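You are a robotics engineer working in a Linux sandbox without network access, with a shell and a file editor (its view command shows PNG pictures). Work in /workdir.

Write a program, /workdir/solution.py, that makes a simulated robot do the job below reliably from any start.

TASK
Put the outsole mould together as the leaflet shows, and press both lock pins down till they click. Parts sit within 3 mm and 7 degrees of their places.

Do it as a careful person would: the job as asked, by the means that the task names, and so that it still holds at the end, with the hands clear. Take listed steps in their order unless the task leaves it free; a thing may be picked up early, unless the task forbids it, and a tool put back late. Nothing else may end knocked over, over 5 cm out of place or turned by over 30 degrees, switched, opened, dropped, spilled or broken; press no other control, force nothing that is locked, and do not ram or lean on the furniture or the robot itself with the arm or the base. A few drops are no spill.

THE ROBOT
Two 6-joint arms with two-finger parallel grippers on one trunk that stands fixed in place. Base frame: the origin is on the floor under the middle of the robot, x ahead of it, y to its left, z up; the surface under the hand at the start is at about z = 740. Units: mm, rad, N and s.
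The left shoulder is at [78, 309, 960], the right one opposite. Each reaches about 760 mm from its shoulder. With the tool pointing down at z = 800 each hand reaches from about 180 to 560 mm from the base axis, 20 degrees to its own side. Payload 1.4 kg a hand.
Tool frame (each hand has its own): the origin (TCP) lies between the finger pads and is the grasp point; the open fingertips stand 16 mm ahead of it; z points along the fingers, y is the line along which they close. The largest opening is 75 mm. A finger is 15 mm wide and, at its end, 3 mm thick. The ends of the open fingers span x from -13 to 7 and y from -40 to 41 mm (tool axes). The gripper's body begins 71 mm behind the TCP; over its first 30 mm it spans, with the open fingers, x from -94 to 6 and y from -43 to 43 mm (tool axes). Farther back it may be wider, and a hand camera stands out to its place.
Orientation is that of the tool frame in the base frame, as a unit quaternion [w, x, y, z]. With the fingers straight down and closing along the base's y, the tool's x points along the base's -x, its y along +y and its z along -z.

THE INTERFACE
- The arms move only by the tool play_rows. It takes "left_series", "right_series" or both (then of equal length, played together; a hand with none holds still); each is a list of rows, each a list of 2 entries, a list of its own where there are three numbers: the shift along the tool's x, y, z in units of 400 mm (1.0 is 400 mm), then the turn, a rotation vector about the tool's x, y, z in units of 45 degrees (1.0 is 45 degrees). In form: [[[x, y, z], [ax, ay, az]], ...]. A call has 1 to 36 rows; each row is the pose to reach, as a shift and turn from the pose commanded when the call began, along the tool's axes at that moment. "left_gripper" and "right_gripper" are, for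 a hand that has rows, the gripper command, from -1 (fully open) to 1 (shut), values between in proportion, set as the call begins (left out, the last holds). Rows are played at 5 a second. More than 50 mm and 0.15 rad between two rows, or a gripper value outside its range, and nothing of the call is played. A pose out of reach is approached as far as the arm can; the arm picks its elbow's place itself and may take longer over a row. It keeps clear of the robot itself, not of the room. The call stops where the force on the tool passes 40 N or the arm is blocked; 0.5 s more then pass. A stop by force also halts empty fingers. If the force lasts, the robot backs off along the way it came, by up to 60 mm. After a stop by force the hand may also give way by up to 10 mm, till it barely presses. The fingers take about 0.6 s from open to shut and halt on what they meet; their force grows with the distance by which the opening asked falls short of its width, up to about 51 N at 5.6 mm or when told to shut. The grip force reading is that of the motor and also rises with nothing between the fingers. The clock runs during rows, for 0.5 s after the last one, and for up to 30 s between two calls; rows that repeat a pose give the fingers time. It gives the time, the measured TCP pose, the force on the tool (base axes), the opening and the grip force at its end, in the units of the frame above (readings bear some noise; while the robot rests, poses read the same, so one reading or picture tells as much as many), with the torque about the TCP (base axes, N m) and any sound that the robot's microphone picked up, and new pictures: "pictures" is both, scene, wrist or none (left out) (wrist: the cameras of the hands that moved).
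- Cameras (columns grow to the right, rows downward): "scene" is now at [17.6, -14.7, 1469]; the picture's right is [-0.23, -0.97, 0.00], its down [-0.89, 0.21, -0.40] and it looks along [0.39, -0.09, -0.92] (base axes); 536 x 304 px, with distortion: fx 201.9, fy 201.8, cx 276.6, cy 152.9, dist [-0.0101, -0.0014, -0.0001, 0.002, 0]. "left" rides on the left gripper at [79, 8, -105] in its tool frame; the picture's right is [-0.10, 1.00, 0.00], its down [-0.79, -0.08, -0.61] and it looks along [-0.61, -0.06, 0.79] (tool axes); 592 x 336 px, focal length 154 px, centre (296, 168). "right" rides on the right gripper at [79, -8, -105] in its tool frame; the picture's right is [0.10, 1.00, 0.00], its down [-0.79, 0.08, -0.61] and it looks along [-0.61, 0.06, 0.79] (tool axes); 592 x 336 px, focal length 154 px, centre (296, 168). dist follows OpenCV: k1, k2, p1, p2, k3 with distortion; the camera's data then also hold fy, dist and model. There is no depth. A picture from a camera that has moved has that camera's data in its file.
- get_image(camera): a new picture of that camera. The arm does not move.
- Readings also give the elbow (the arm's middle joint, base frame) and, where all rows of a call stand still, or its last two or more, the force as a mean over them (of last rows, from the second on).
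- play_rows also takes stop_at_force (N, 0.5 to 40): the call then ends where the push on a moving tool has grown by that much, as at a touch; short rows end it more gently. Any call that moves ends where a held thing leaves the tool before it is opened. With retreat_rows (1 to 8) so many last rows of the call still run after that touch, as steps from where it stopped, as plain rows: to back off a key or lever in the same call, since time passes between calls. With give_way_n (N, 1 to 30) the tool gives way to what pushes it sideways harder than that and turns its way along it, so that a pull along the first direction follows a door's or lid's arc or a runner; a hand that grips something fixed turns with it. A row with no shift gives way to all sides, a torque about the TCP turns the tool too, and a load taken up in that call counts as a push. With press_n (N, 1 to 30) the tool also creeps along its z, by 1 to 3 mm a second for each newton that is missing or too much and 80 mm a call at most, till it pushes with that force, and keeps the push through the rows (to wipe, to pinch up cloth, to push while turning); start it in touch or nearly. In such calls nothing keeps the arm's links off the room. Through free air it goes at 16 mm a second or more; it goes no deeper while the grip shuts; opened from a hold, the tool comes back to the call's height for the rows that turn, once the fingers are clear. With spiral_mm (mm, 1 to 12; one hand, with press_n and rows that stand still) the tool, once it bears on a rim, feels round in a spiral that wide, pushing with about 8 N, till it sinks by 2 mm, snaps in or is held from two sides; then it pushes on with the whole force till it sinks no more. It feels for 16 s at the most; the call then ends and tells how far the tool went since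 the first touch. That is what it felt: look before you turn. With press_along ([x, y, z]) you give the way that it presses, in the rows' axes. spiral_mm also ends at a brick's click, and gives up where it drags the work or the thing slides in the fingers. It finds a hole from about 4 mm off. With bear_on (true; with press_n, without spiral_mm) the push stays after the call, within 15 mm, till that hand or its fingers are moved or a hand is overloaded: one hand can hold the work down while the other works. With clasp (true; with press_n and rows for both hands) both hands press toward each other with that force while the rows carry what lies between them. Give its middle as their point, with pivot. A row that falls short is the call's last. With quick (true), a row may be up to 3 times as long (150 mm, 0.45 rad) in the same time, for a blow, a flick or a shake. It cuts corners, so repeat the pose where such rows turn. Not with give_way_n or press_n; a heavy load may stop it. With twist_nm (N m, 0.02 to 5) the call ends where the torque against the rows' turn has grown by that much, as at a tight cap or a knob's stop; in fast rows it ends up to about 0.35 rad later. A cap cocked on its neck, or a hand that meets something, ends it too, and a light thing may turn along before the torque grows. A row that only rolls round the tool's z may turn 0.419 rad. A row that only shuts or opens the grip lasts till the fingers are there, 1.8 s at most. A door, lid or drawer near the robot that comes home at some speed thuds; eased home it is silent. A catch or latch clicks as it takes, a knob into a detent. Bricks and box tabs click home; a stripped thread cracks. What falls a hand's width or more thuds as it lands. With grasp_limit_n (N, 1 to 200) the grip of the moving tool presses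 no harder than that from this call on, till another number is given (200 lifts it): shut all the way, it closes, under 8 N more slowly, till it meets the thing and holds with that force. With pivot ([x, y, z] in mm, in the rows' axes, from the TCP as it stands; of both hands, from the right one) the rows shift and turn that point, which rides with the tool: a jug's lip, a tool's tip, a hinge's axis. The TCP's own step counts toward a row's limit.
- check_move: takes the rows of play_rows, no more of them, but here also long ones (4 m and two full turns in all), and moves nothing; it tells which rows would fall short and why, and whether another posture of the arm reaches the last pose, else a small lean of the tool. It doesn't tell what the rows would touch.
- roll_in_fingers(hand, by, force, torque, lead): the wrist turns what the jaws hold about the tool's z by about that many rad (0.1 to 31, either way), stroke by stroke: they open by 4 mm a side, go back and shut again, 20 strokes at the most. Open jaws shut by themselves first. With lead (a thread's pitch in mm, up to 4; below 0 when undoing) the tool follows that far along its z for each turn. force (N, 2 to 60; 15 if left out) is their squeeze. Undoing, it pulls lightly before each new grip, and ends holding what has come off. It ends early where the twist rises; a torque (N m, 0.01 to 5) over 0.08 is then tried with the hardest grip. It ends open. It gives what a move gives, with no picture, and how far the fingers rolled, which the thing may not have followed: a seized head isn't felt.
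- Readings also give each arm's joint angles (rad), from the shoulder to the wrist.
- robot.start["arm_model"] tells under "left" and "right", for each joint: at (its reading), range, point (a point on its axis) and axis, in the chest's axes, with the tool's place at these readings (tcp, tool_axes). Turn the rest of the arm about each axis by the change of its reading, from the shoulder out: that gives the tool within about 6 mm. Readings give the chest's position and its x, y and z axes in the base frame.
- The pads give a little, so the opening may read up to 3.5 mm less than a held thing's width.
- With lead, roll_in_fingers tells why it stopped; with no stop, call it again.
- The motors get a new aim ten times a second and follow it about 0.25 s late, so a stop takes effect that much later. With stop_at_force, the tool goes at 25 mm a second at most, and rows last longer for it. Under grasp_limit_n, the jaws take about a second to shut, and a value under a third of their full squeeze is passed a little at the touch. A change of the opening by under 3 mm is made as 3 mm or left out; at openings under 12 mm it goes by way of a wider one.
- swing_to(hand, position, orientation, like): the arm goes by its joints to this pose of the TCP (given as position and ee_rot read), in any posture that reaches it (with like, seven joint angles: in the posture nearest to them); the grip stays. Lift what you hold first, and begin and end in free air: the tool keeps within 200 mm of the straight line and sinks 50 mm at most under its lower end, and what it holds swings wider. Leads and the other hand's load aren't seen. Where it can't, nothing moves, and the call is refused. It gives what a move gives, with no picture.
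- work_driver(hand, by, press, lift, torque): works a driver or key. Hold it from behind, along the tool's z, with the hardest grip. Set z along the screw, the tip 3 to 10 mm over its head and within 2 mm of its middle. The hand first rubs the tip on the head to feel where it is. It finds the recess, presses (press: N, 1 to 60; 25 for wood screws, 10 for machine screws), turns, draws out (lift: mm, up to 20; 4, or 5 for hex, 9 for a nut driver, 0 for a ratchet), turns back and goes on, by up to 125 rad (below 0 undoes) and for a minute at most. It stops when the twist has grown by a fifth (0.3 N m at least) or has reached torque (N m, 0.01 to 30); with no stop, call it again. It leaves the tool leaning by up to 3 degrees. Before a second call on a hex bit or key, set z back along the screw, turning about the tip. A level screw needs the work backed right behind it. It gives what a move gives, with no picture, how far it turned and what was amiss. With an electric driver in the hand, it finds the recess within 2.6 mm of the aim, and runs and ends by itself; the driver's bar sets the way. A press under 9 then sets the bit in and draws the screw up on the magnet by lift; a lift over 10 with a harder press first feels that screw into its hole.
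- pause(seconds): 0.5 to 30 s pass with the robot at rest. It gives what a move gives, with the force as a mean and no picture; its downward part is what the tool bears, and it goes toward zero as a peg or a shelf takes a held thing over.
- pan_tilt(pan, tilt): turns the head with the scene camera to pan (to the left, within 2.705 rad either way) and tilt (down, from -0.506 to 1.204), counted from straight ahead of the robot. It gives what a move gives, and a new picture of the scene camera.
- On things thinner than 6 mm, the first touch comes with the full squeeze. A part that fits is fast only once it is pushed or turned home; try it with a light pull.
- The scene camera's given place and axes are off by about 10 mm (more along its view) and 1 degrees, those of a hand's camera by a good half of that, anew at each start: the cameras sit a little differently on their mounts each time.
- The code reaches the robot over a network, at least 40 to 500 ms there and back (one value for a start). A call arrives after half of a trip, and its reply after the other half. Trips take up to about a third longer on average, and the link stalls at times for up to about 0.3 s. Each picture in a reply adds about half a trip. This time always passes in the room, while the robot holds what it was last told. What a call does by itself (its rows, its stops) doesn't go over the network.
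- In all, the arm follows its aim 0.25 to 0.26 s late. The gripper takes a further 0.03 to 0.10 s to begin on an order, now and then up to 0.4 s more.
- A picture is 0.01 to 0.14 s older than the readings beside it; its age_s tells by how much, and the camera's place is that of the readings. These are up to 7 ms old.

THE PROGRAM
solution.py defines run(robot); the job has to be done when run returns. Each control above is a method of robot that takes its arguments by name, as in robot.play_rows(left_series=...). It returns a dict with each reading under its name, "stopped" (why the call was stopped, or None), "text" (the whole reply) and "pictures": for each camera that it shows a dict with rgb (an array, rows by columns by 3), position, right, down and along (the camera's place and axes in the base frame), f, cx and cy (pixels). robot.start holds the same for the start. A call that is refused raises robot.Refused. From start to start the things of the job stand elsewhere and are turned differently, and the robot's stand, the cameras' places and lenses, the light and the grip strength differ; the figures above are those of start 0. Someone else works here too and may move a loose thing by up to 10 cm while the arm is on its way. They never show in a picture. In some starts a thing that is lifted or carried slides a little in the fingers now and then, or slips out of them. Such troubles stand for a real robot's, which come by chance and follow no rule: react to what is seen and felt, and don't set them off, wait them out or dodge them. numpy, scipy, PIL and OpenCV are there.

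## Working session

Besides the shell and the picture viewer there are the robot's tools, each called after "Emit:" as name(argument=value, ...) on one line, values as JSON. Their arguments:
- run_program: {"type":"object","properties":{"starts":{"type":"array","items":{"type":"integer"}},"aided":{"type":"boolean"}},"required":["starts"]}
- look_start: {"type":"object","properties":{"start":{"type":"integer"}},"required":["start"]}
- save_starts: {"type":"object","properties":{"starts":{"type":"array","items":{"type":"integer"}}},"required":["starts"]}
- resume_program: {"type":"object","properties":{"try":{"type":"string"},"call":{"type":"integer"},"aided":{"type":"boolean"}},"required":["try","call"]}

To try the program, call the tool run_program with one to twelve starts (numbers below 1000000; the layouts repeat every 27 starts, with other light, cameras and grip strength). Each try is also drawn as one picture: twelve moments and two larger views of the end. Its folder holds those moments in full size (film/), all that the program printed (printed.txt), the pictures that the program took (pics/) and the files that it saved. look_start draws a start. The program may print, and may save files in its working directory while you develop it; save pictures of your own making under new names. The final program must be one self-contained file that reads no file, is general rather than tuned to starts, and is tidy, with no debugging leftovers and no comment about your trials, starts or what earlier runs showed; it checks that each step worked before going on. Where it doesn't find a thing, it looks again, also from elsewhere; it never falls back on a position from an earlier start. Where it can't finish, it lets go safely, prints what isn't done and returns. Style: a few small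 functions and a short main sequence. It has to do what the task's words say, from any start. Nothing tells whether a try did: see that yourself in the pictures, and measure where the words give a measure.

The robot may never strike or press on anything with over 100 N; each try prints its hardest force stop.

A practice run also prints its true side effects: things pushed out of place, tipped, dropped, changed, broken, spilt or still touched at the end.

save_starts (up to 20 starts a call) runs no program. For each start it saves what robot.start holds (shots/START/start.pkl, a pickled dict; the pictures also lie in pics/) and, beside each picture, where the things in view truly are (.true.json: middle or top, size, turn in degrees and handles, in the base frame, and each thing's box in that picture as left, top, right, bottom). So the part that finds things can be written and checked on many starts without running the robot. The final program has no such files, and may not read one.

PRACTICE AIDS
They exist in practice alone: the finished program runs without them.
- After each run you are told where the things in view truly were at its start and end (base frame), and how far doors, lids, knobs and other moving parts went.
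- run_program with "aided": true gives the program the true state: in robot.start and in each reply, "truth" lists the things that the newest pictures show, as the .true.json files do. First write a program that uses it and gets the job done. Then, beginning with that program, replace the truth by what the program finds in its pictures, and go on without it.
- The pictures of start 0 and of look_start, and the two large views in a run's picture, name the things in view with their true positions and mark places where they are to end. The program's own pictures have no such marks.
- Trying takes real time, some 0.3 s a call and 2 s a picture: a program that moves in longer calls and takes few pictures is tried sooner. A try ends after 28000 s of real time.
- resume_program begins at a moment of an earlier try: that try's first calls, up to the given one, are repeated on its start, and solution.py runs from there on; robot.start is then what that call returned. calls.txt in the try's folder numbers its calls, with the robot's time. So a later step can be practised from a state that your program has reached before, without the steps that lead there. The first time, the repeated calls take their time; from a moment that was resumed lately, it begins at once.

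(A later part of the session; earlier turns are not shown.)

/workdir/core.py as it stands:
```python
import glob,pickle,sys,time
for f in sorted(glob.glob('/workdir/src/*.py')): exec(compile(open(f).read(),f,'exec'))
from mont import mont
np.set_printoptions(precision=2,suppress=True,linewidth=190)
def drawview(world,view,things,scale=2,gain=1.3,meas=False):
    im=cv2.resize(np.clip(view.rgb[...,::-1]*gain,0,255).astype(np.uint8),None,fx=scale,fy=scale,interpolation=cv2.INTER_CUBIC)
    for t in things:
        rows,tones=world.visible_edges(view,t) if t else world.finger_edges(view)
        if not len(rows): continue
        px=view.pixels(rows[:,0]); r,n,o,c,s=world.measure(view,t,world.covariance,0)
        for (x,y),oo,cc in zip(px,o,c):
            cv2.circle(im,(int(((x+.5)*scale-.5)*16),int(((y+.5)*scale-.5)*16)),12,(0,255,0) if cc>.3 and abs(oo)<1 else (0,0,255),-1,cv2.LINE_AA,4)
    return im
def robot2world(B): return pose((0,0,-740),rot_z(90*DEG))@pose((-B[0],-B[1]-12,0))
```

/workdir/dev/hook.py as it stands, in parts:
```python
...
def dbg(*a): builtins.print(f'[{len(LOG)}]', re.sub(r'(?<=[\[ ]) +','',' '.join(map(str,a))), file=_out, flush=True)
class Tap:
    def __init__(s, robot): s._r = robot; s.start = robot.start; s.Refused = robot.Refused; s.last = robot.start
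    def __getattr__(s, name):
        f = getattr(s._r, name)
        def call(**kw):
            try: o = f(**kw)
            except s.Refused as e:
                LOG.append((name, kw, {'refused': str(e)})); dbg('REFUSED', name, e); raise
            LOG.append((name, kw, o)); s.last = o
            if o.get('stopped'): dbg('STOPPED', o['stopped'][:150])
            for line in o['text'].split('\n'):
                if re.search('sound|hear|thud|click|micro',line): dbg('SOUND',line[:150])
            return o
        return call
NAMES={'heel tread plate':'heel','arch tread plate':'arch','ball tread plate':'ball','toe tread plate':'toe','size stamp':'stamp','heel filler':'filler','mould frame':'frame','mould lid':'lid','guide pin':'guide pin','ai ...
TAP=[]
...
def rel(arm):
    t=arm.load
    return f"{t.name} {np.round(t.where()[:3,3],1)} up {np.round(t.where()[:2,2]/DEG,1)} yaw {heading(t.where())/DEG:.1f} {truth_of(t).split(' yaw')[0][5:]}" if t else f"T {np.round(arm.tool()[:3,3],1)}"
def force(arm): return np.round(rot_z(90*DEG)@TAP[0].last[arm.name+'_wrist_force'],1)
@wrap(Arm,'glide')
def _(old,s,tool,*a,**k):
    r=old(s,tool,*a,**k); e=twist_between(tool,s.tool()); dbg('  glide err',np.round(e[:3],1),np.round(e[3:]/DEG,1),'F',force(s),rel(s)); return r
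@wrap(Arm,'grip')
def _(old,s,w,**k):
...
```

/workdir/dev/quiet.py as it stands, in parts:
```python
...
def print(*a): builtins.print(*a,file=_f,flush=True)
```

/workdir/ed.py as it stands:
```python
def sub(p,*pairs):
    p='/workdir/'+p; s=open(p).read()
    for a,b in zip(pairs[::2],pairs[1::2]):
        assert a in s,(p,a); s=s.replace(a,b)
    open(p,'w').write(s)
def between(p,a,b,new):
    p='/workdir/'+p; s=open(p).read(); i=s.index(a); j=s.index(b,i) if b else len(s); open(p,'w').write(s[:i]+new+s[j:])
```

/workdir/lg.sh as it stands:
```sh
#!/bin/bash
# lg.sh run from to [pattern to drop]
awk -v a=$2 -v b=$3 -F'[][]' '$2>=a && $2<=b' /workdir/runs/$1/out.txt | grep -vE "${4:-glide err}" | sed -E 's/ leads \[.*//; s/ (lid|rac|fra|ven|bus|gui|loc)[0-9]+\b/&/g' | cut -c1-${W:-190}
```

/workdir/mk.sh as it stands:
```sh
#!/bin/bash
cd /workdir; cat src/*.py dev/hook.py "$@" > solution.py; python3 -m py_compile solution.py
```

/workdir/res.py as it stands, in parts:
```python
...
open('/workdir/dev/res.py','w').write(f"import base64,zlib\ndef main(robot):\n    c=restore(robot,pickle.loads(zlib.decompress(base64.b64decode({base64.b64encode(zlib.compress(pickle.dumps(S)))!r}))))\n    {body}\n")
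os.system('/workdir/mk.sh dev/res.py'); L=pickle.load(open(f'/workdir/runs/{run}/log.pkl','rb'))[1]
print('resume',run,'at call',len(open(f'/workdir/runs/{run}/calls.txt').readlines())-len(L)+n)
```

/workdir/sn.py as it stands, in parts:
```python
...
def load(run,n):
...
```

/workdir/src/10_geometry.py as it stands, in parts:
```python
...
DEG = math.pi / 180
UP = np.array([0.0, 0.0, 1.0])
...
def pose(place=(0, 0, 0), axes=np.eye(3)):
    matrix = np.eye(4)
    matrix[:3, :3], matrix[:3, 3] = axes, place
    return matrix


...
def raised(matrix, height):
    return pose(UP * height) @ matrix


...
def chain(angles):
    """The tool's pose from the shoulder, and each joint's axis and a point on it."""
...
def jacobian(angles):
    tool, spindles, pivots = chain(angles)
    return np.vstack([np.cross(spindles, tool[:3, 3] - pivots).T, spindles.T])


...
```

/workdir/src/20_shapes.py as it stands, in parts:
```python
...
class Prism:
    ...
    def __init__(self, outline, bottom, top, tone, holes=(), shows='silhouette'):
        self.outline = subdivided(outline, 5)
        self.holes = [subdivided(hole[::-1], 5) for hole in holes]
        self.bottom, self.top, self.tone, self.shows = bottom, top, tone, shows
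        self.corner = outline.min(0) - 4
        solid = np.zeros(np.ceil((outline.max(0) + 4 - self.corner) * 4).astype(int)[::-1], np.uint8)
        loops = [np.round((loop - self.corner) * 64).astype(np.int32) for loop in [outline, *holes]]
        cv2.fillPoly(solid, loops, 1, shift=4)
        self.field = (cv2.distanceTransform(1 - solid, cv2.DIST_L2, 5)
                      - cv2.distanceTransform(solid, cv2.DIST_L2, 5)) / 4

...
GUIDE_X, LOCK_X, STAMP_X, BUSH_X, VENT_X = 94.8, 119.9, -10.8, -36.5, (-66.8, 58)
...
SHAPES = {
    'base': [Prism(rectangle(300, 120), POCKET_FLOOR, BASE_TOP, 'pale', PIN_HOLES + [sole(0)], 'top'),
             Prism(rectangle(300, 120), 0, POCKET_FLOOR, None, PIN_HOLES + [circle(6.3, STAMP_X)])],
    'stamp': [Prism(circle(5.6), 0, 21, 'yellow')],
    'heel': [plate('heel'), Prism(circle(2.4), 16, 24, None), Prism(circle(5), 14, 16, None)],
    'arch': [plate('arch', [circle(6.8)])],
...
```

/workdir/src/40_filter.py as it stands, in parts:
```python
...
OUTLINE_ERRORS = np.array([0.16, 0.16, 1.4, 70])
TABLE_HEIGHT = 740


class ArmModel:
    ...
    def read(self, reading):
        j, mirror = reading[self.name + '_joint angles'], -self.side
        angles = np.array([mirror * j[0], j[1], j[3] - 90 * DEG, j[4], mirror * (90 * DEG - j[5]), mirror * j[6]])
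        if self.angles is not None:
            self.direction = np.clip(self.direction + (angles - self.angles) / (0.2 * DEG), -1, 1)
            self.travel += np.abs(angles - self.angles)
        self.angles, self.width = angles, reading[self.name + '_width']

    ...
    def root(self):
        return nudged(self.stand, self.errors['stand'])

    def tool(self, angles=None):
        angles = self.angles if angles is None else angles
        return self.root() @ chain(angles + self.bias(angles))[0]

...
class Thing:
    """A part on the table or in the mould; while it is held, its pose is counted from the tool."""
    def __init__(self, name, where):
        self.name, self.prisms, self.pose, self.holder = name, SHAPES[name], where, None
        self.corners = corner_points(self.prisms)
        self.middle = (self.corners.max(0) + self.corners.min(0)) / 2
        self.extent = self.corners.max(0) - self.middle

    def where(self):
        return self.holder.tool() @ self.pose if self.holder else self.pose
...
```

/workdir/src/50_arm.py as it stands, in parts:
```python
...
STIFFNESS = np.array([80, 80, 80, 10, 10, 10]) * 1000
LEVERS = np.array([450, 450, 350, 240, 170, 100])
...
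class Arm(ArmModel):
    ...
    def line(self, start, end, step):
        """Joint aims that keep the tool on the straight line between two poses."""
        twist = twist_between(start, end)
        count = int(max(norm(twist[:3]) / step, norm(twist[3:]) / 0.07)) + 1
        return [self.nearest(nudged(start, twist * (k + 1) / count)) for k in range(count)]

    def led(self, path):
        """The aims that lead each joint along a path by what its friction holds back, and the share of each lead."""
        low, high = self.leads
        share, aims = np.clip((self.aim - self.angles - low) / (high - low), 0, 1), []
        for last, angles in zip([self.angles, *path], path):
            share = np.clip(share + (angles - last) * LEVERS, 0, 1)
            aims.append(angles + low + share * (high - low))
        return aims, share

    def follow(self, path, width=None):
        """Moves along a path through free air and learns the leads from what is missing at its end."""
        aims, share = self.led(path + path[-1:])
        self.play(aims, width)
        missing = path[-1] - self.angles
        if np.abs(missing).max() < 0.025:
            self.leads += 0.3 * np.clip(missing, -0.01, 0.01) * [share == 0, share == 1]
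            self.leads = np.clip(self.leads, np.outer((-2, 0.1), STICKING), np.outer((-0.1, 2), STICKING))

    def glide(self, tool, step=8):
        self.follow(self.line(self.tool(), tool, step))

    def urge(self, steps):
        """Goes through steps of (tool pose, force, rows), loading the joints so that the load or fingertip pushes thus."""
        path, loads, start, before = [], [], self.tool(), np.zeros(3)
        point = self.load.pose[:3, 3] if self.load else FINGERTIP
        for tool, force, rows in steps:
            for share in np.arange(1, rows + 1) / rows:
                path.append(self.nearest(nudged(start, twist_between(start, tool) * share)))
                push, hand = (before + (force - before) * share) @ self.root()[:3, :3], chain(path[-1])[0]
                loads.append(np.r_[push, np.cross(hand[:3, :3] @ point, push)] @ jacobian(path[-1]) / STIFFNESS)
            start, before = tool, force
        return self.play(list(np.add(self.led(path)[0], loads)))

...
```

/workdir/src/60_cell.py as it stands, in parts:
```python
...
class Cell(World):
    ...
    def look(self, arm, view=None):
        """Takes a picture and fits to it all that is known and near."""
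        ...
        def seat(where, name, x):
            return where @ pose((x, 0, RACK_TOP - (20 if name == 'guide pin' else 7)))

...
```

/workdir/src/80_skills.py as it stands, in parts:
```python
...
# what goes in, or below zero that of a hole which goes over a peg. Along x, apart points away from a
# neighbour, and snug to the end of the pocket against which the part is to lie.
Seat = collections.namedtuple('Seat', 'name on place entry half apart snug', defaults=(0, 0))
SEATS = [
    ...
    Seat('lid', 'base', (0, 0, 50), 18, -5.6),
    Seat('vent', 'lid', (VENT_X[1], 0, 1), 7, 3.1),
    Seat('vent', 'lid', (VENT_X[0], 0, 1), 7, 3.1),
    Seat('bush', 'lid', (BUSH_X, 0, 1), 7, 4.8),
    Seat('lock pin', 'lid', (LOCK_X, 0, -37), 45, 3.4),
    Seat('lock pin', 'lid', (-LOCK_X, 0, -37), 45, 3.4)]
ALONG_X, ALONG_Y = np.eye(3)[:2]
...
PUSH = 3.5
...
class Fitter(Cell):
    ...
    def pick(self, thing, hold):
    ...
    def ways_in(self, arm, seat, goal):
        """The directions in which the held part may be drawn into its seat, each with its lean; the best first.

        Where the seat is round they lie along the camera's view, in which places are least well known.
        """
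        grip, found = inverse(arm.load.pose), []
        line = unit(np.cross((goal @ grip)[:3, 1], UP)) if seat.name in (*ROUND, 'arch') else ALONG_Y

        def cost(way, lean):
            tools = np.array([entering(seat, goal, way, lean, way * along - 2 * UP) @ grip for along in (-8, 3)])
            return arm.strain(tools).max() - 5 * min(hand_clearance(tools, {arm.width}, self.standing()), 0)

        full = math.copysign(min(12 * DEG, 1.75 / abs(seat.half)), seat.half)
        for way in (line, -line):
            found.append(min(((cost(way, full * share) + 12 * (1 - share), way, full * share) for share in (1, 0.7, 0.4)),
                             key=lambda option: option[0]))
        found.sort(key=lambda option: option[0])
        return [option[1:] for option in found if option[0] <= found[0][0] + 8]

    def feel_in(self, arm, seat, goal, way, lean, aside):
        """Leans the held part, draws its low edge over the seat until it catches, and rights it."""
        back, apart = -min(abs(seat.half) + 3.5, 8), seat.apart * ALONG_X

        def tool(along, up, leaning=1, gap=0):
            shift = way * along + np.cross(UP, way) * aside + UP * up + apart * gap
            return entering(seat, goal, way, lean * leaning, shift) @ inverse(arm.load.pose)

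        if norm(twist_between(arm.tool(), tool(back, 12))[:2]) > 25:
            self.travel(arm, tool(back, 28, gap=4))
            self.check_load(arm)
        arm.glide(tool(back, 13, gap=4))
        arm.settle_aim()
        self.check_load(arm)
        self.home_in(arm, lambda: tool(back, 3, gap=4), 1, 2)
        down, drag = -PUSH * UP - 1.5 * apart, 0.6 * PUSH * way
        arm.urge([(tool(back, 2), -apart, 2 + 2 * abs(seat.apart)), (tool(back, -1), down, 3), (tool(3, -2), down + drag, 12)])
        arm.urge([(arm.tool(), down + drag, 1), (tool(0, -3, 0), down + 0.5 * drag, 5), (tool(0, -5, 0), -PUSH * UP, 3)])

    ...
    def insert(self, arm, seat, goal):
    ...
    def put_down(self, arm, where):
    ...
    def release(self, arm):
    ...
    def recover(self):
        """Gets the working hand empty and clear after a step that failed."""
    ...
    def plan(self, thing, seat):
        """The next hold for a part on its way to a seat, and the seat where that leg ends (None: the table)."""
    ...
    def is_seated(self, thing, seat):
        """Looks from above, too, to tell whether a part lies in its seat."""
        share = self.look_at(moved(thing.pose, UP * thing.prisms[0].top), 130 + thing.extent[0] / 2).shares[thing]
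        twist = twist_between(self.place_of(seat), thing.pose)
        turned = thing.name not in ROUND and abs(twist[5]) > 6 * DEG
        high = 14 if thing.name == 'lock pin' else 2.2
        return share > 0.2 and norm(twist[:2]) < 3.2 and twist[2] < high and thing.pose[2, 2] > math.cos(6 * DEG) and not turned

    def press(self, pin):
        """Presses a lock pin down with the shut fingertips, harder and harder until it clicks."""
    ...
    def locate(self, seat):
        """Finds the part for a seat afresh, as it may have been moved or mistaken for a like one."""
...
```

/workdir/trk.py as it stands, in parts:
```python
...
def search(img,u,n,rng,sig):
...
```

View /workdir/v/a.png

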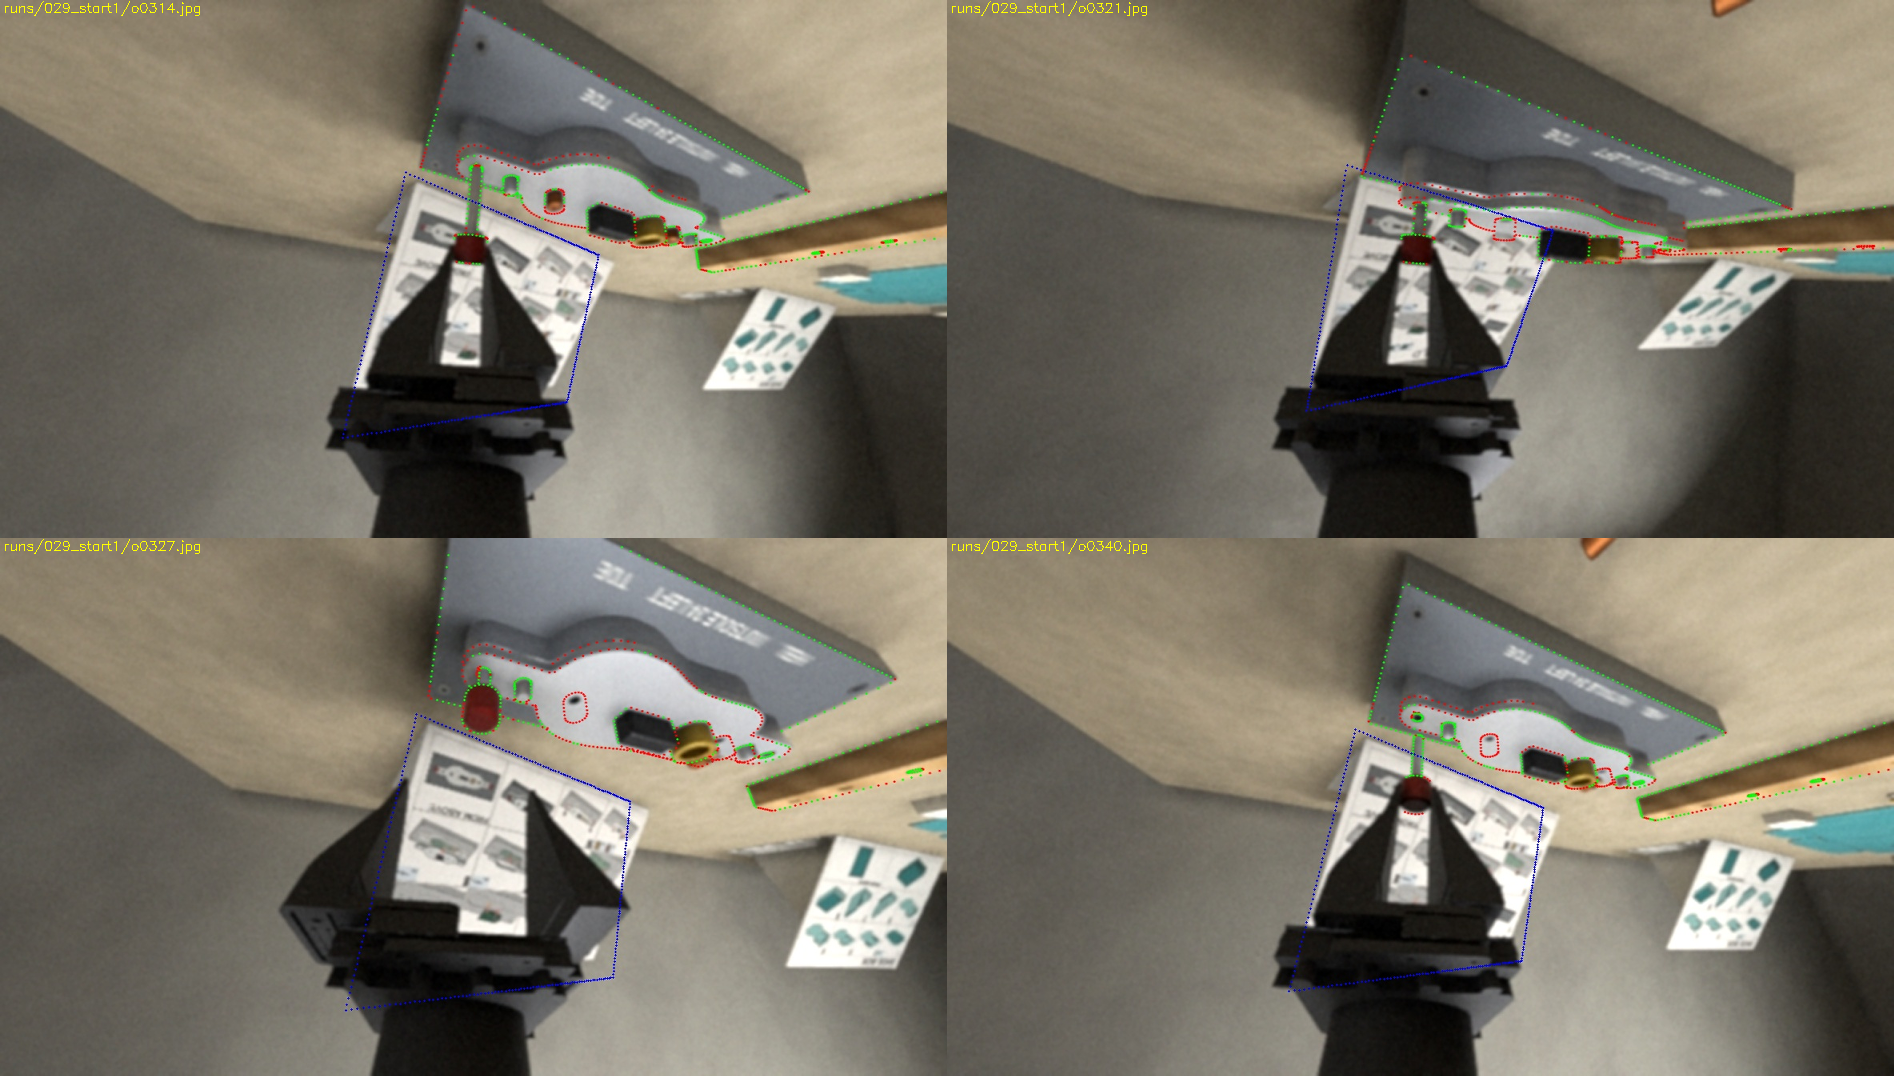

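```bash
cd /workdir && W=200 ./lg.sh 029_start1 31 171 'look|recog' | sed -E 's/ up \[/ u[/; s/glide err/g/' | cut -c1-150
```

```text
[31] == plan frame [-32.7 -109. -0. ] yaw -6.9 u[0. -0.] true err [-0.1 -0.3 -0. ] yaw -7 tilt 0 | r c6.9 w7 p20/20 y153/160 -> frame [0. -0. 28.] 0.5
[35]  g [1.2 -1.4 -1.9] [-0.4 -0.2 -0.1] F [1.4 -2.4 1.5] T [-20.3 -143.4 45. ]
[36]  g [0.2 -0.6 0. ] [-0. -0.2 0.2] F [-2.7 3.1 -2.2] T [-21.3 -142.7 46.9]
[38]  g [0.7 -0.7 -0.2] [-0.2 -0.3 0.1] F [-0.5 -2. 2.4] T [-20.8 -142.8 28.6]
[40]  grip 0 moved [-1.2 0.6 -0.3] w 6.6 T [-22.7 -141.9 29.2]
[42]  g [6.2 -9.3 -10.2] [-1.9 -1.2 0. ] F [0.9 0.3 -5.2] frame [-25.6 -119.1 18.9] u[-1. 2.1] yaw -11.0 err [-1.2 0.1 0.9]
[43] == feel frame [0. 1.] -12 0 goal [0. -0. 28.]
[46]  g [4.6 -9.1 -11.1] [-2.5 -1. -0.1] F [-0.6 0.2 -0.6] frame [5.1 -18.3 69.2] u[-1. -9.4] yaw -0.0 err [-0.4 -0.3 -0.9]
[49]  g [3.6 -6.9 -4.4] [-1.7 -0.7 -0.1] F [-0.3 1.2 -2.1] frame [4. -15.7 66.5] u[-0.7 -10.2] yaw -0.1 err [-0.4 0.1 1.3]
[50]  g [3.1 -5.8 -3.7] [-1.4 -0.6 -0.1] F [-1. -0.1 -3.3] frame [3.4 -14.4 67.4] u[-0.6 -10.5] yaw -0.1 err [-1. 0.3 1.2]
[51]  g [2.7 -4.9 -2.9] [-1.3 -0.5 -0.1] F [1.4 -2.6 -3.2] frame [3. -13.5 68.3] u[-0.5 -10.6] yaw -0.1 err [-0.4 0.2 1.1]
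[52]  g [2.5 -5. -2.9] [-1.3 -0.5 -0.1] F [0.7 -2.3 -3.5] frame [2.8 -13.6 68.4] u[-0.5 -10.7] yaw -0.1 err [-0.6 0.1 1.1]
[54]  g [2.4 -4.8 -3. ] [-1.3 -0.5 -0.1] F [0.7 -1.1 -3.1] frame [2.6 -13.5 68.1] u[-0.5 -10.6] yaw -0.1 err [-0.8 0.3 0.9]
[55]  g [2.4 -4.8 -3. ] [-1.3 -0.5 -0.1] F [0.6 -0.9 -3.4] frame [2.6 -13.5 68.1] u[-0.5 -10.6] yaw -0.1 err [-0.8 0.3 0.9]
[56]  g [2.5 -4.3 -2.9] [-1.2 -0.5 -0.1] F [-0.7 -0.2 -2.6] frame [2.8 -12.8 68.4] u[-0.6 -10.8] yaw -0.1 err [-0.6 0.8 0.1]
[57]  g [2. -4.5 -2.9] [-1.2 -0.6 -0.1] F [-1.1 2.4 -3.2] frame [2.3 -13.1 68.4] u[-0.6 -10.8] yaw -0.1 err [-0.1 0.6 0.1]
[59]  urge lag [0.4 -6.3 -0.3] [-1.5 -0.5 0.3] F [3.3 -8.5 3.5] frame [0.4 -4.1 65.7] u[-0.5 -10.4] yaw 0.3 err [0. 0.7 -1.5]
[60]  urge lag [0.1 -1.7 -5.3] [-0.6 0.4 0.1] F [1.3 -2.8 2. ] frame [-0.2 -2. 57.5] u[0.4 0.6] yaw 0.1 err [-0.4 -2.2 -2.5]
[61]  urge lag [2. -3.1 -12.5] [-1.5 -0.5 -0. ] F [-1.3 3. 0.1] frame [2.3 -3.9 32. ] u[-0.5 1.5] yaw -0.0 err [-0.1 -2.9 -3. ]
[62]  urge lag [1.4 -1.5 1.7] [-0.2 -0.6 -0.2] F [-2. 6.9 2.2] frame [1.8 -1.6 27.4] u[-0.6 0.2] yaw -0.2 err [0.4 -0.8 -1.6]
[64] == sunk True [-0.1 -0.7 0.8] true err [-1.5 0. -0.2] yaw 0 tilt 1
[65]  grip 14.6 moved [-0.1 -0. -0. ] w 14.6 T [15. -32.1 58.3]
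[66]  g [-1.6 3.2 5.4] [0.8 0.4 0. ] F [1.1 -2.7 -1.6] T [13.4 -28.9 93.7]
[70] == seated True frame [0. -0.4 27.7] yaw -0.3 u[0.1 0.7] true err [-1.2 0.5 -0.3] yaw 0 tilt 0
[70] ===== done frame [0. -0. 28.] yaw -0.0 u[0. -0.] true err [-1.3 0.8 -0. ] yaw 0 tilt 0
[70] ===== 9 lid t 685.0
[72] == plan lid [-238.5 -44.6 -0. ] yaw 89.9 u[0. 0.] true err [-1.5 0.4 -0. ] yaw 90 tilt 0 | l c2.5 w12 p10/10 y90/30 -> None [-70. -165. 0.] 1.3s
[76]  g [-2. -0.6 -0.3] [-0.1 0.1 0.3] F [-0.3 -0.1 0.3] T [-240.7 -43.4 46.7]
[77]  g [1. 2.6 0.6] [0.4 -0.1 0.1] F [-3.5 -5.8 0.2] T [-237.7 -40.3 47.5]
[78]  g [0.2 0.7 1.4] [0. 0.1 -0.1] F [0.9 3.2 -0.4] T [-238.4 -42.1 48.3]
[80]  g [-0.2 -0.9 -0.8] [-0.3 0.2 0. ] F [0.4 -0. 1.3] T [-238.9 -43.7 28.1]
[82]  grip 0 moved [0.4 0.6 -0. ] w 13.8 T [-238.4 -43.3 28.4]
[84]  g [-1. -2.1 -10.1] [-0.9 0.2 0.1] F [-0.2 0.1 -5.1] lid [-239.5 -47.5 20. ] u[0.3 0.8] yaw 89.7 err [-2.5 -0.3 1. ]
[89]  urge lag [-2. -2.7 1.4] [-0.2 0.3 -0.1] F [-1.7 -1.4 2.9] lid [-72.1 -167.8 -0.1] u[0.3 0.2] yaw 29.9 err [-0.2 -0.9 -0.1]
[91]  grip 21.8 moved [0. 0.5 0.2] w 21.8 T [-70.6 -166.5 28.2]
[92]  g [1.1 0.6 0.4] [0.1 -0.2 0. ] F [0.6 -1.2 -2.2] T [-69.6 -165.9 58.6]
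[96] == plan lid [-72.7 -167. -0. ] yaw 30.1 u[0. 0.] true err [-0.9 -0.2 -0. ] yaw 30 tilt 0 | r c3.8 w36 p25/25 y120/90 -> lid [0. -0. 50.] 0.0s
[100]  g [-0.8 1.8 2.1] [0.4 0.6 -0.2] F [-0. -0.7 1.4] T [-67.8 -166.1 49.5]
[101]  g [-0.9 1. 0.8] [0.2 0.4 -0. ] F [2.2 -2.3 0.3] T [-67.8 -167. 48.2]
[103]  g [-2. 1.5 0.7] [0.2 0.3 0.1] F [-0.4 1.2 0.5] T [-69. -166.3 30. ]
[104]  g [0.3 -0.6 0.5] [-0.3 -0.2 0.1] F [-0.9 0.8 -1.9] T [-66.7 -168.4 29.8]
[106]  grip 0 moved [0.9 -0.5 -0.8] w 37.7 T [-65.7 -169.1 28.6]
[108]  g [5. -5.8 -6.5] [-1.2 -1.1 -0.1] F [-0.1 -0.7 -5.3] lid [-67.1 -172.7 23.1] u[-0.8 0.9] yaw 30.3 err [-1.5 1.4 0.1]
[109] == feel lid [0. 1.] -12 0 goal [0. -0. 50.]
[112]  g [5.4 -7.4 -11.7] [-2.5 -0.9 -0.1] F [-0.7 2. -0.9] lid [5.9 -16.8 69.9] u[-0.9 -9.5] yaw -0.1 err [-0.6 -0.5 0.7]
[115]  g [6.6 -8. -8.7] [-2.1 -0.8 -0.2] F [-1.6 3.1 -3.3] lid [7. -17.2 63. ] u[-0.8 -9.8] yaw -0.1 err [0.5 1. 1.8]
[117]  g [4.4 -8. -8.5] [-2.1 -0.7 -0.1] F [1.7 -1.8 -5.1] lid [4.8 -17.1 63.3] u[-0.7 -9.9] yaw -0.0 err [0.3 0.1 1. ]
[118] TROUBLE something is in the way of the right hand
[118] == recover 37.7
[121]  g [3.1 -6.3 -8.1] [-1.8 -0.8 -0. ] F [2.2 -3.6 -4.9] lid [9.6 -27.8 72.9] u[-1.8 -7.3] yaw 0.1 err [0.8 0.1 -0.3]
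[125]  urge lag [0.1 -1. 1.8] [-0.1 -0.1 0. ] F [0.1 -4.2 4.5] lid [210.1 -111. 0.3] u[-0.1 0.1] yaw 0.2 err [0.8 0.7 0.3]
[127]  grip 45.7 moved [-0.1 0. -0. ] w 45.7 T [214.4 -116. 30.4]
[128]  g [0.1 6.9 6.8] [1.6 -0. -0. ] F [-0.2 0.6 -2.2] T [214.5 -109.1 67.2]
[132] == plan lid [209.4 -111.8 -0. ] yaw 0.1 u[0. 0.] true err [0.1 -0.1 -0. ] yaw 0 tilt 0 | r c3.7 w36 p25/25 y90/90 -> lid [0. -0. 50.] 0.0s
[135]  g [-0.4 1.9 2. ] [0.4 -0.2 -0. ] F [0.1 -0.8 1.2] T [213.5 -113.5 49.4]
[136]  g [-0.9 1.4 0.1] [0.3 0.1 0.3] F [0. 3. 1.7] T [213. -114. 47.6]
[137]  g [0.7 0.2 -0.2] [0.1 -0.1 0.2] F [-0.2 3.4 -1.4] T [214.7 -115.2 47.3]
[139]  g [0.3 3.4 1.4] [0.7 -0. -0.2] F [-1.2 0. 2.1] T [214.4 -111.9 30.8]
[140]  g [-0.2 0.2 -0.3] [0.2 0.1 0. ] F [-0. -0.5 2.1] T [213.8 -115. 29.2]
[142]  grip 0 moved [0.4 -0.4 -0.1] w 37.7 T [214.9 -115.5 29.1]
[144]  g [-0.2 -3.3 -2.8] [-1.1 0.1 0. ] F [-0.7 -0.2 -5.3] lid [210. -114.9 27.4] u[0.1 0.5] yaw 0.4 err [0.8 0.9 0.4]
[145] == feel lid [0. 1.] -12 0 goal [0. -0. 50.]
[148]  g [2.7 -6.5 -7.4] [-1.8 -0.8 -0.1] F [-1.1 1.1 -0.6] lid [3.1 -15.5 74.4] u[-0.8 -10.2] yaw -0.0 err [0.6 0.6 0.2]
[151]  g [2.9 -6.5 -6.8] [-1.6 -0.7 -0.1] F [-1.5 1.1 -0.6] lid [3.3 -15.4 65. ] u[-0.7 -10.3] yaw -0.1 err [0.8 -0.3 -0.2]
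[152]  g [2.7 -5.9 -5.8] [-1.5 -0.7 0. ] F [-0.1 -0.1 -4.1] lid [3. -14.7 66. ] u[-0.7 -10.4] yaw 0.0 err [0.5 0.3 0.7]
[153]  g [2.1 -4.6 -4.2] [-1.2 -0.6 0.1] F [-1.9 2. -3.8] lid [2.3 -13.3 67.7] u[-0.5 -10.8] yaw 0.1 err [-0.1 0.7 1.4]
[154]  g [2.2 -4.6 -4.2] [-1.2 -0.6 0.2] F [-0.4 -0.7 -3.8] lid [2.4 -13.3 67.7] u[-0.6 -10.8] yaw 0.2 err [-0. 0.6 1.4]
[156]  g [0.7 -3.1 -2.4] [-1. -0.4 0.1] F [0.2 -1. -5.1] lid [0.8 -11.7 69.6] u[-0.3 -11. ] yaw 0.1 err [-0.6 0.2 0.3]
[157]  g [1.9 -4.4 -3.4] [-1.1 -0.6 -0. ] F [-2. 4.3 -2.5] lid [2.2 -13. 68.5] u[-0.6 -10.9] yaw -0.0 err [-0.3 -0.1 0.2]
[158]  g [0.9 -2.9 -2. ] [-0.7 -0.3 -0. ] F [-1.4 2.2 -3.3] lid [1.1 -11.3 70. ] u[-0.3 -11.3] yaw -0.0 err [-0.3 0.5 0.7]
[159]  g [0.9 -2.9 -2. ] [-0.7 -0.3 -0. ] F [-0.1 -1.1 -4.5] lid [1.1 -11.3 70. ] u[-0.3 -11.3] yaw -0.0 err [-0.3 0.5 0.7]
[161]  urge lag [-0.7 -7.4 -0. ] [-1.6 -0.1 0.5] F [1.8 -5.8 2.2] lid [-0.7 -5.4 66.9] u[0. -10.4] yaw 0.5 err [-0. -0.3 -0.4]
[162]  urge lag [-0.9 -2.5 3.7] [-0.2 0.1 0.5] F [-4. 4.4 6.7] lid [-1. -2.6 66.7] u[0.1 0.2] yaw 0.5 err [-1.3 -0.8 -1.3]
[163]  urge lag [1.6 -2.8 -4.8] [-0.5 -0.3 0.2] F [1.3 0.3 5.9] lid [1.8 -3.1 49.8] u[-0.3 0.5] yaw 0.2 err [0.4 -1.2 -1.2]
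[165] == sunk True [0.6 -0.6 0.1] true err [-0.7 1.1 0.1] yaw 0 tilt 0
[166]  grip 45.7 moved [0. 0. 0.] w 45.7 T [5.3 -4.9 78.8]
[167]  g [-2.1 4.3 10.7] [1.4 0.6 0.1] F [2.6 -6.4 -2.7] T [3.2 -0.6 119.5]
[171] == seated True lid [0.7 -0.6 49.2] yaw 0.3 u[0.5 -0. ] true err [-0.4 1.2 -0.8] yaw 0 tilt 0
[171] ===== done lid [0. -0. 50.] yaw -0.0 u[0. -0.] true err [-1.3 1.8 0. ] yaw 0 tilt 0
[171] ===== 10 vent t 866.1
[171] == plan vent [-325.9 -145.6 27. ] yaw 89.8 u[-0.1 -0. ] true err [-1.2 -1.5 0.8] yaw 0 tilt 0 | r c7.7 w13 p45/45 y150/105 -> vent [58. -0. 51.]
```

```bash
cd /workdir && python3 - <<'E'
from ed import *
sub('src/20_shapes.py',"""        self.field = (cv2""","""        self.volume = solid.sum() / 16 * (top - bottom)
        self.field = (cv2""")
sub('src/40_filter.py',"""        self.extent = self.corners.max(0) - self.middle
""","""        self.extent = self.corners.max(0) - self.middle
        self.weight = ALUMINIUM * sum(prism.volume for prism in self.prisms)
""","TABLE_HEIGHT = 740\n","TABLE_HEIGHT = 740\nALUMINIUM = 2.65e-5  # N per mm³\n")
between('src/50_arm.py','    def led(self','    def follow(','''    def loading(self, angles, force, point):
        """How far the aims must lead the joints for a point of the hand to exert this force."""
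        push = force @ self.root()[:3, :3]
        return np.r_[push, np.cross(chain(angles)[0][:3, :3] @ point, push)] @ jacobian(angles) / STIFFNESS

    def led(self, path):
        """The aims that lead each joint along a path against its friction and the load, and the share of each lead."""
        def bearing(angles):
            return self.loading(angles, self.load.weight * UP, self.load.pose[:3, 3]) if self.load else 0

        low, high = self.leads
        share, aims = np.clip((self.aim - self.angles - bearing(self.angles) - low) / (high - low), 0, 1), []
        for last, angles in zip([self.angles, *path], path):
            share = np.clip(share + (angles - last) * LEVERS, 0, 1)
            aims.append(angles + bearing(angles) + low + share * (high - low))
        return aims, share

''')
sub('src/50_arm.py',"""                push, hand = (before + (force - before) * share) @ self.root()[:3, :3], chain(path[-1])[0]
                loads.append(np.r_[push, np.cross(hand[:3, :3] @ point, push)] @ jacobian(path[-1]) / STIFFNESS)
""","""                loads.append(self.loading(path[-1], before + (force - before) * share, point))
""")
sub('src/80_skills.py',"""# neighbour, and snug to the end of the pocket against which the part is to lie.
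Seat = collections.namedtuple('Seat', 'name on place entry half apart snug', defaults=(0, 0))""",
"""# neighbour, and snug to the end of the pocket against which the part is to lie. feel scales the lean
# and the drag with which the part seeks its way in; a rounded tip needs little of them.
Seat = collections.namedtuple('Seat', 'name on place entry half apart snug feel', defaults=(0, 0, 1))""",
"(LOCK_X, 0, -37), 45, 3.4)","(LOCK_X, 0, -17), 25, 3.4, feel=0.3)","(-LOCK_X, 0, -37), 45, 3.4)","(-LOCK_X, 0, -17), 25, 3.4, feel=0.3)",
"full = math.copysign(min(12 * DEG, 1.75 / abs(seat.half)), seat.half)","full = math.copysign(min(12 * DEG, 1.75 / abs(seat.half)), seat.half) * seat.feel",
"back, apart = -min(abs(seat.half) + 3.5, 8), seat.apart * ALONG_X","back, apart = -min(abs(seat.half) + 3.5, 8) * seat.feel, seat.apart * ALONG_X",
"0.6 * PUSH * way\n","0.6 * PUSH * way * seat.feel\n",
"(tool(3, -2), down + drag, 12)","(tool(3 * seat.feel, -2), down + drag, 12)",
"        high = 14 if thing.name == 'lock pin' else 2.2\n","        high = 4 if thing.name == 'lock pin' else 2.2\n",
"(VENT_X[1], 0, 1), 7","(VENT_X[1], 0, 0.5), 7.5","(VENT_X[0], 0, 1), 7","(VENT_X[0], 0, 0.5), 7.5","(BUSH_X, 0, 1), 7","(BUSH_X, 0, 0.5), 7.5")
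sub('dev/hook.py',"'F',force(s),rel(s)); return r\nKIN","'F',force(s),rel(s),watch()); return r\nKIN","def force(arm)","""WATCH=[]
def watch():
    t=TAP[0].last.get('truth') or []
    return ' '.join(f"{x['name'].split()[-1]}{np.int32(x['centre'])}t{x['tilt']}" for x in (t['things'] if isinstance(t,dict) else t) if NAMES.get(x['name']) in WATCH and x['centre'][2]>770)
def force(arm)""","""            for line in o['text'].split('\\n'):
                if re.search('sound|hear|thud|click|micro',line): dbg('SOUND',line[:150])
""","""            for line in o['text'].split('\\n'):
                if not re.match('(left|right)[_ ]|t: |chest|head pan|stop|truth',line): dbg('SOUND',line[:150])
            if set(o)-KEYS: dbg('KEYS',set(o)-KEYS); KEYS.update(o)
""","class Tap:","KEYS=set()\nclass Tap:")
E
cat > dev/x2.py <<'E'
def pin_trials(c,seat,n):
    WATCH[:]=['vent','lid','lock pin']
    while True:
        thing=c.locate(seat); hold,end=c.plan(thing,seat); arm=hold.arm; c.pick(thing,hold)
        if end: break
        c.put_down(arm,hold.goal); c.release(arm)
    for k in range(n):
        c.insert(arm,seat,hold.goal)
        if k<n-1: arm.glide(raised(arm.tool(),55),5); dbg('== out',rel(arm),watch())
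    c.release(arm); c.is_seated(thing,seat); c.fitted[seat]=thing
    try: c.press(thing)
    except Trouble: c.recover(); c.look(c.arm)
E
python3 - <<'E'
s=open('/workdir/res.py').read()
s=s.replace("os.system('/workdir/mk.sh dev/res.py'); L=pickle.load(open(f'/workdir/runs/{run}/log.pkl','rb'))[1]","os.system('/workdir/mk.sh '+os.environ.get('X','')+' dev/res.py'); L=range(int(open(f'/workdir/runs/{run}/out.txt').read().split('\\n[')[-1].split(']')[0])) if not os.path.exists(f'/workdir/runs/{run}/log.pkl') else pickle.load(open(f'/workdir/runs/{run}/log.pkl','rb'))[1]")
open('/workdir/res.py','w').write(s)
E
X=dev/x2.py python3 res.py 029_start1 13 "pin_trials(c,SEATS[13],4); pin_trials(c,SEATS[14],4); c.park(c.arm)"; python3 -c "
from core import *
for n in SHAPES: print(n,round(Thing(n,pose()).weight,2),end='; ')"
```

```text
resume 029_start1 at call 551
base 25.59; stamp 0.06; heel 0.64; arch 0.56; ball 0.72; toe 0.54; filler 0.12; frame 2.98; lid 2.82; rack 9.72; leaflet foot 0.03; leaflet 60.03; next workplace 143.34; guide pin 0.11; vent 0.05; bush 0.24; lock pin 0.17; 
```

Emit:
resume_program(try="029_start1", call=551, aided=true)

```text
start 1: the program ran to its end; ended at 1221 s after 86 calls; force stops 0; side effects: md lock1 is still touched; picture: runs/030_start1/film.png
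truly, at the start (base frame, mm): heel tread plate middle [483.0, -522.0, 752.0], turned -163.0 degrees; arch tread plate middle [670.0, -346.0, 747.0], turned 153.0 degrees; ball tread plate middle [452.0, -317.0, 747.0], turned -70.0 degrees; toe tread plate middle [579.0, -387.0, 747.0], turned -141.0 degrees; heel filler middle [497.0, -438.0, 745.0], turned -67.0 degrees; mould frame middle [438.0, -57.0, 751.0], turned -97.0 degrees; mould lid middle [502.0, 147.0, 755.0], turned 0.0 degrees; guide pin middle [617.0, 235.0, 782.0], turned -90.0 degrees; air vent middle [403.0, 235.0, 776.0], turned -90.0 degrees; guide pin middle [577.0, 235.0, 782.0], turned -90.0 degrees; air vent middle [369.0, 235.0, 776.0], turned -90.0 degrees; pouring bush middle [443.0, 235.0, 779.0], turned -90.0 degrees; lock pin middle [342.0, 310.0, 750.0], turned 171.0 degrees; lock pin middle [418.0, 282.0, 750.0], turned -134.0 degrees
truly, at the end (base frame, mm): heel tread plate middle [547.0, -39.0, 775.0], turned -88.0 degrees; arch tread plate middle [548.0, -81.0, 770.0], turned -90.0 degrees; ball tread plate middle [547.0, -116.0, 770.0], turned -90.0 degrees; toe tread plate middle [546.0, -149.0, 770.0], turned -90.0 degrees; heel filler middle [546.0, -38.0, 783.0], turned -12.0 degrees; mould frame middle [480.0, -117.0, 784.0], turned -46.0 degrees; mould lid middle [549.0, -89.0, 810.0], turned -91.0 degrees; guide pin middle [548.0, 4.0, 780.0], turned -125.0 degrees; air vent middle [536.0, -63.0, 810.0], turned -151.0 degrees; guide pin middle [546.0, -184.0, 780.0], turned -57.0 degrees; air vent middle [509.0, 25.0, 775.0], turned -30.0 degrees; pouring bush middle [550.0, -52.0, 805.0], turned -107.0 degrees; lock pin middle [342.0, 310.0, 750.0], turned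 171.0 degrees; lock pin middle [552.0, -210.0, 844.0], turned -144.0 degrees; yellow sandal middle [427.0, 495.0, 760.0], turned -5.0 degrees; mould leaflet middle [808.0, -54.0, 873.0], turned -103.0 degrees
truly, parts that move: shoe box right lid wing turns from 90 (shut) to 0 (open) degrees: 0 at the start, 0 to 0 on the way, 0 at the end; shoe box lid flap turns from 90 (shut) to 0 (open) degrees: 0 at the start, 0 to 0 on the way, 0 at the end; shoe box right back ear turns from 90 (shut) to 0 (open) degrees: 0 at the start, 0 to 0 on the way, 0 at the end
e 1370, in home_in
    raise Trouble(f'something is in the way of the {arm.name} hand')
<run_path>.Trouble: something is in the way of the right hand
```

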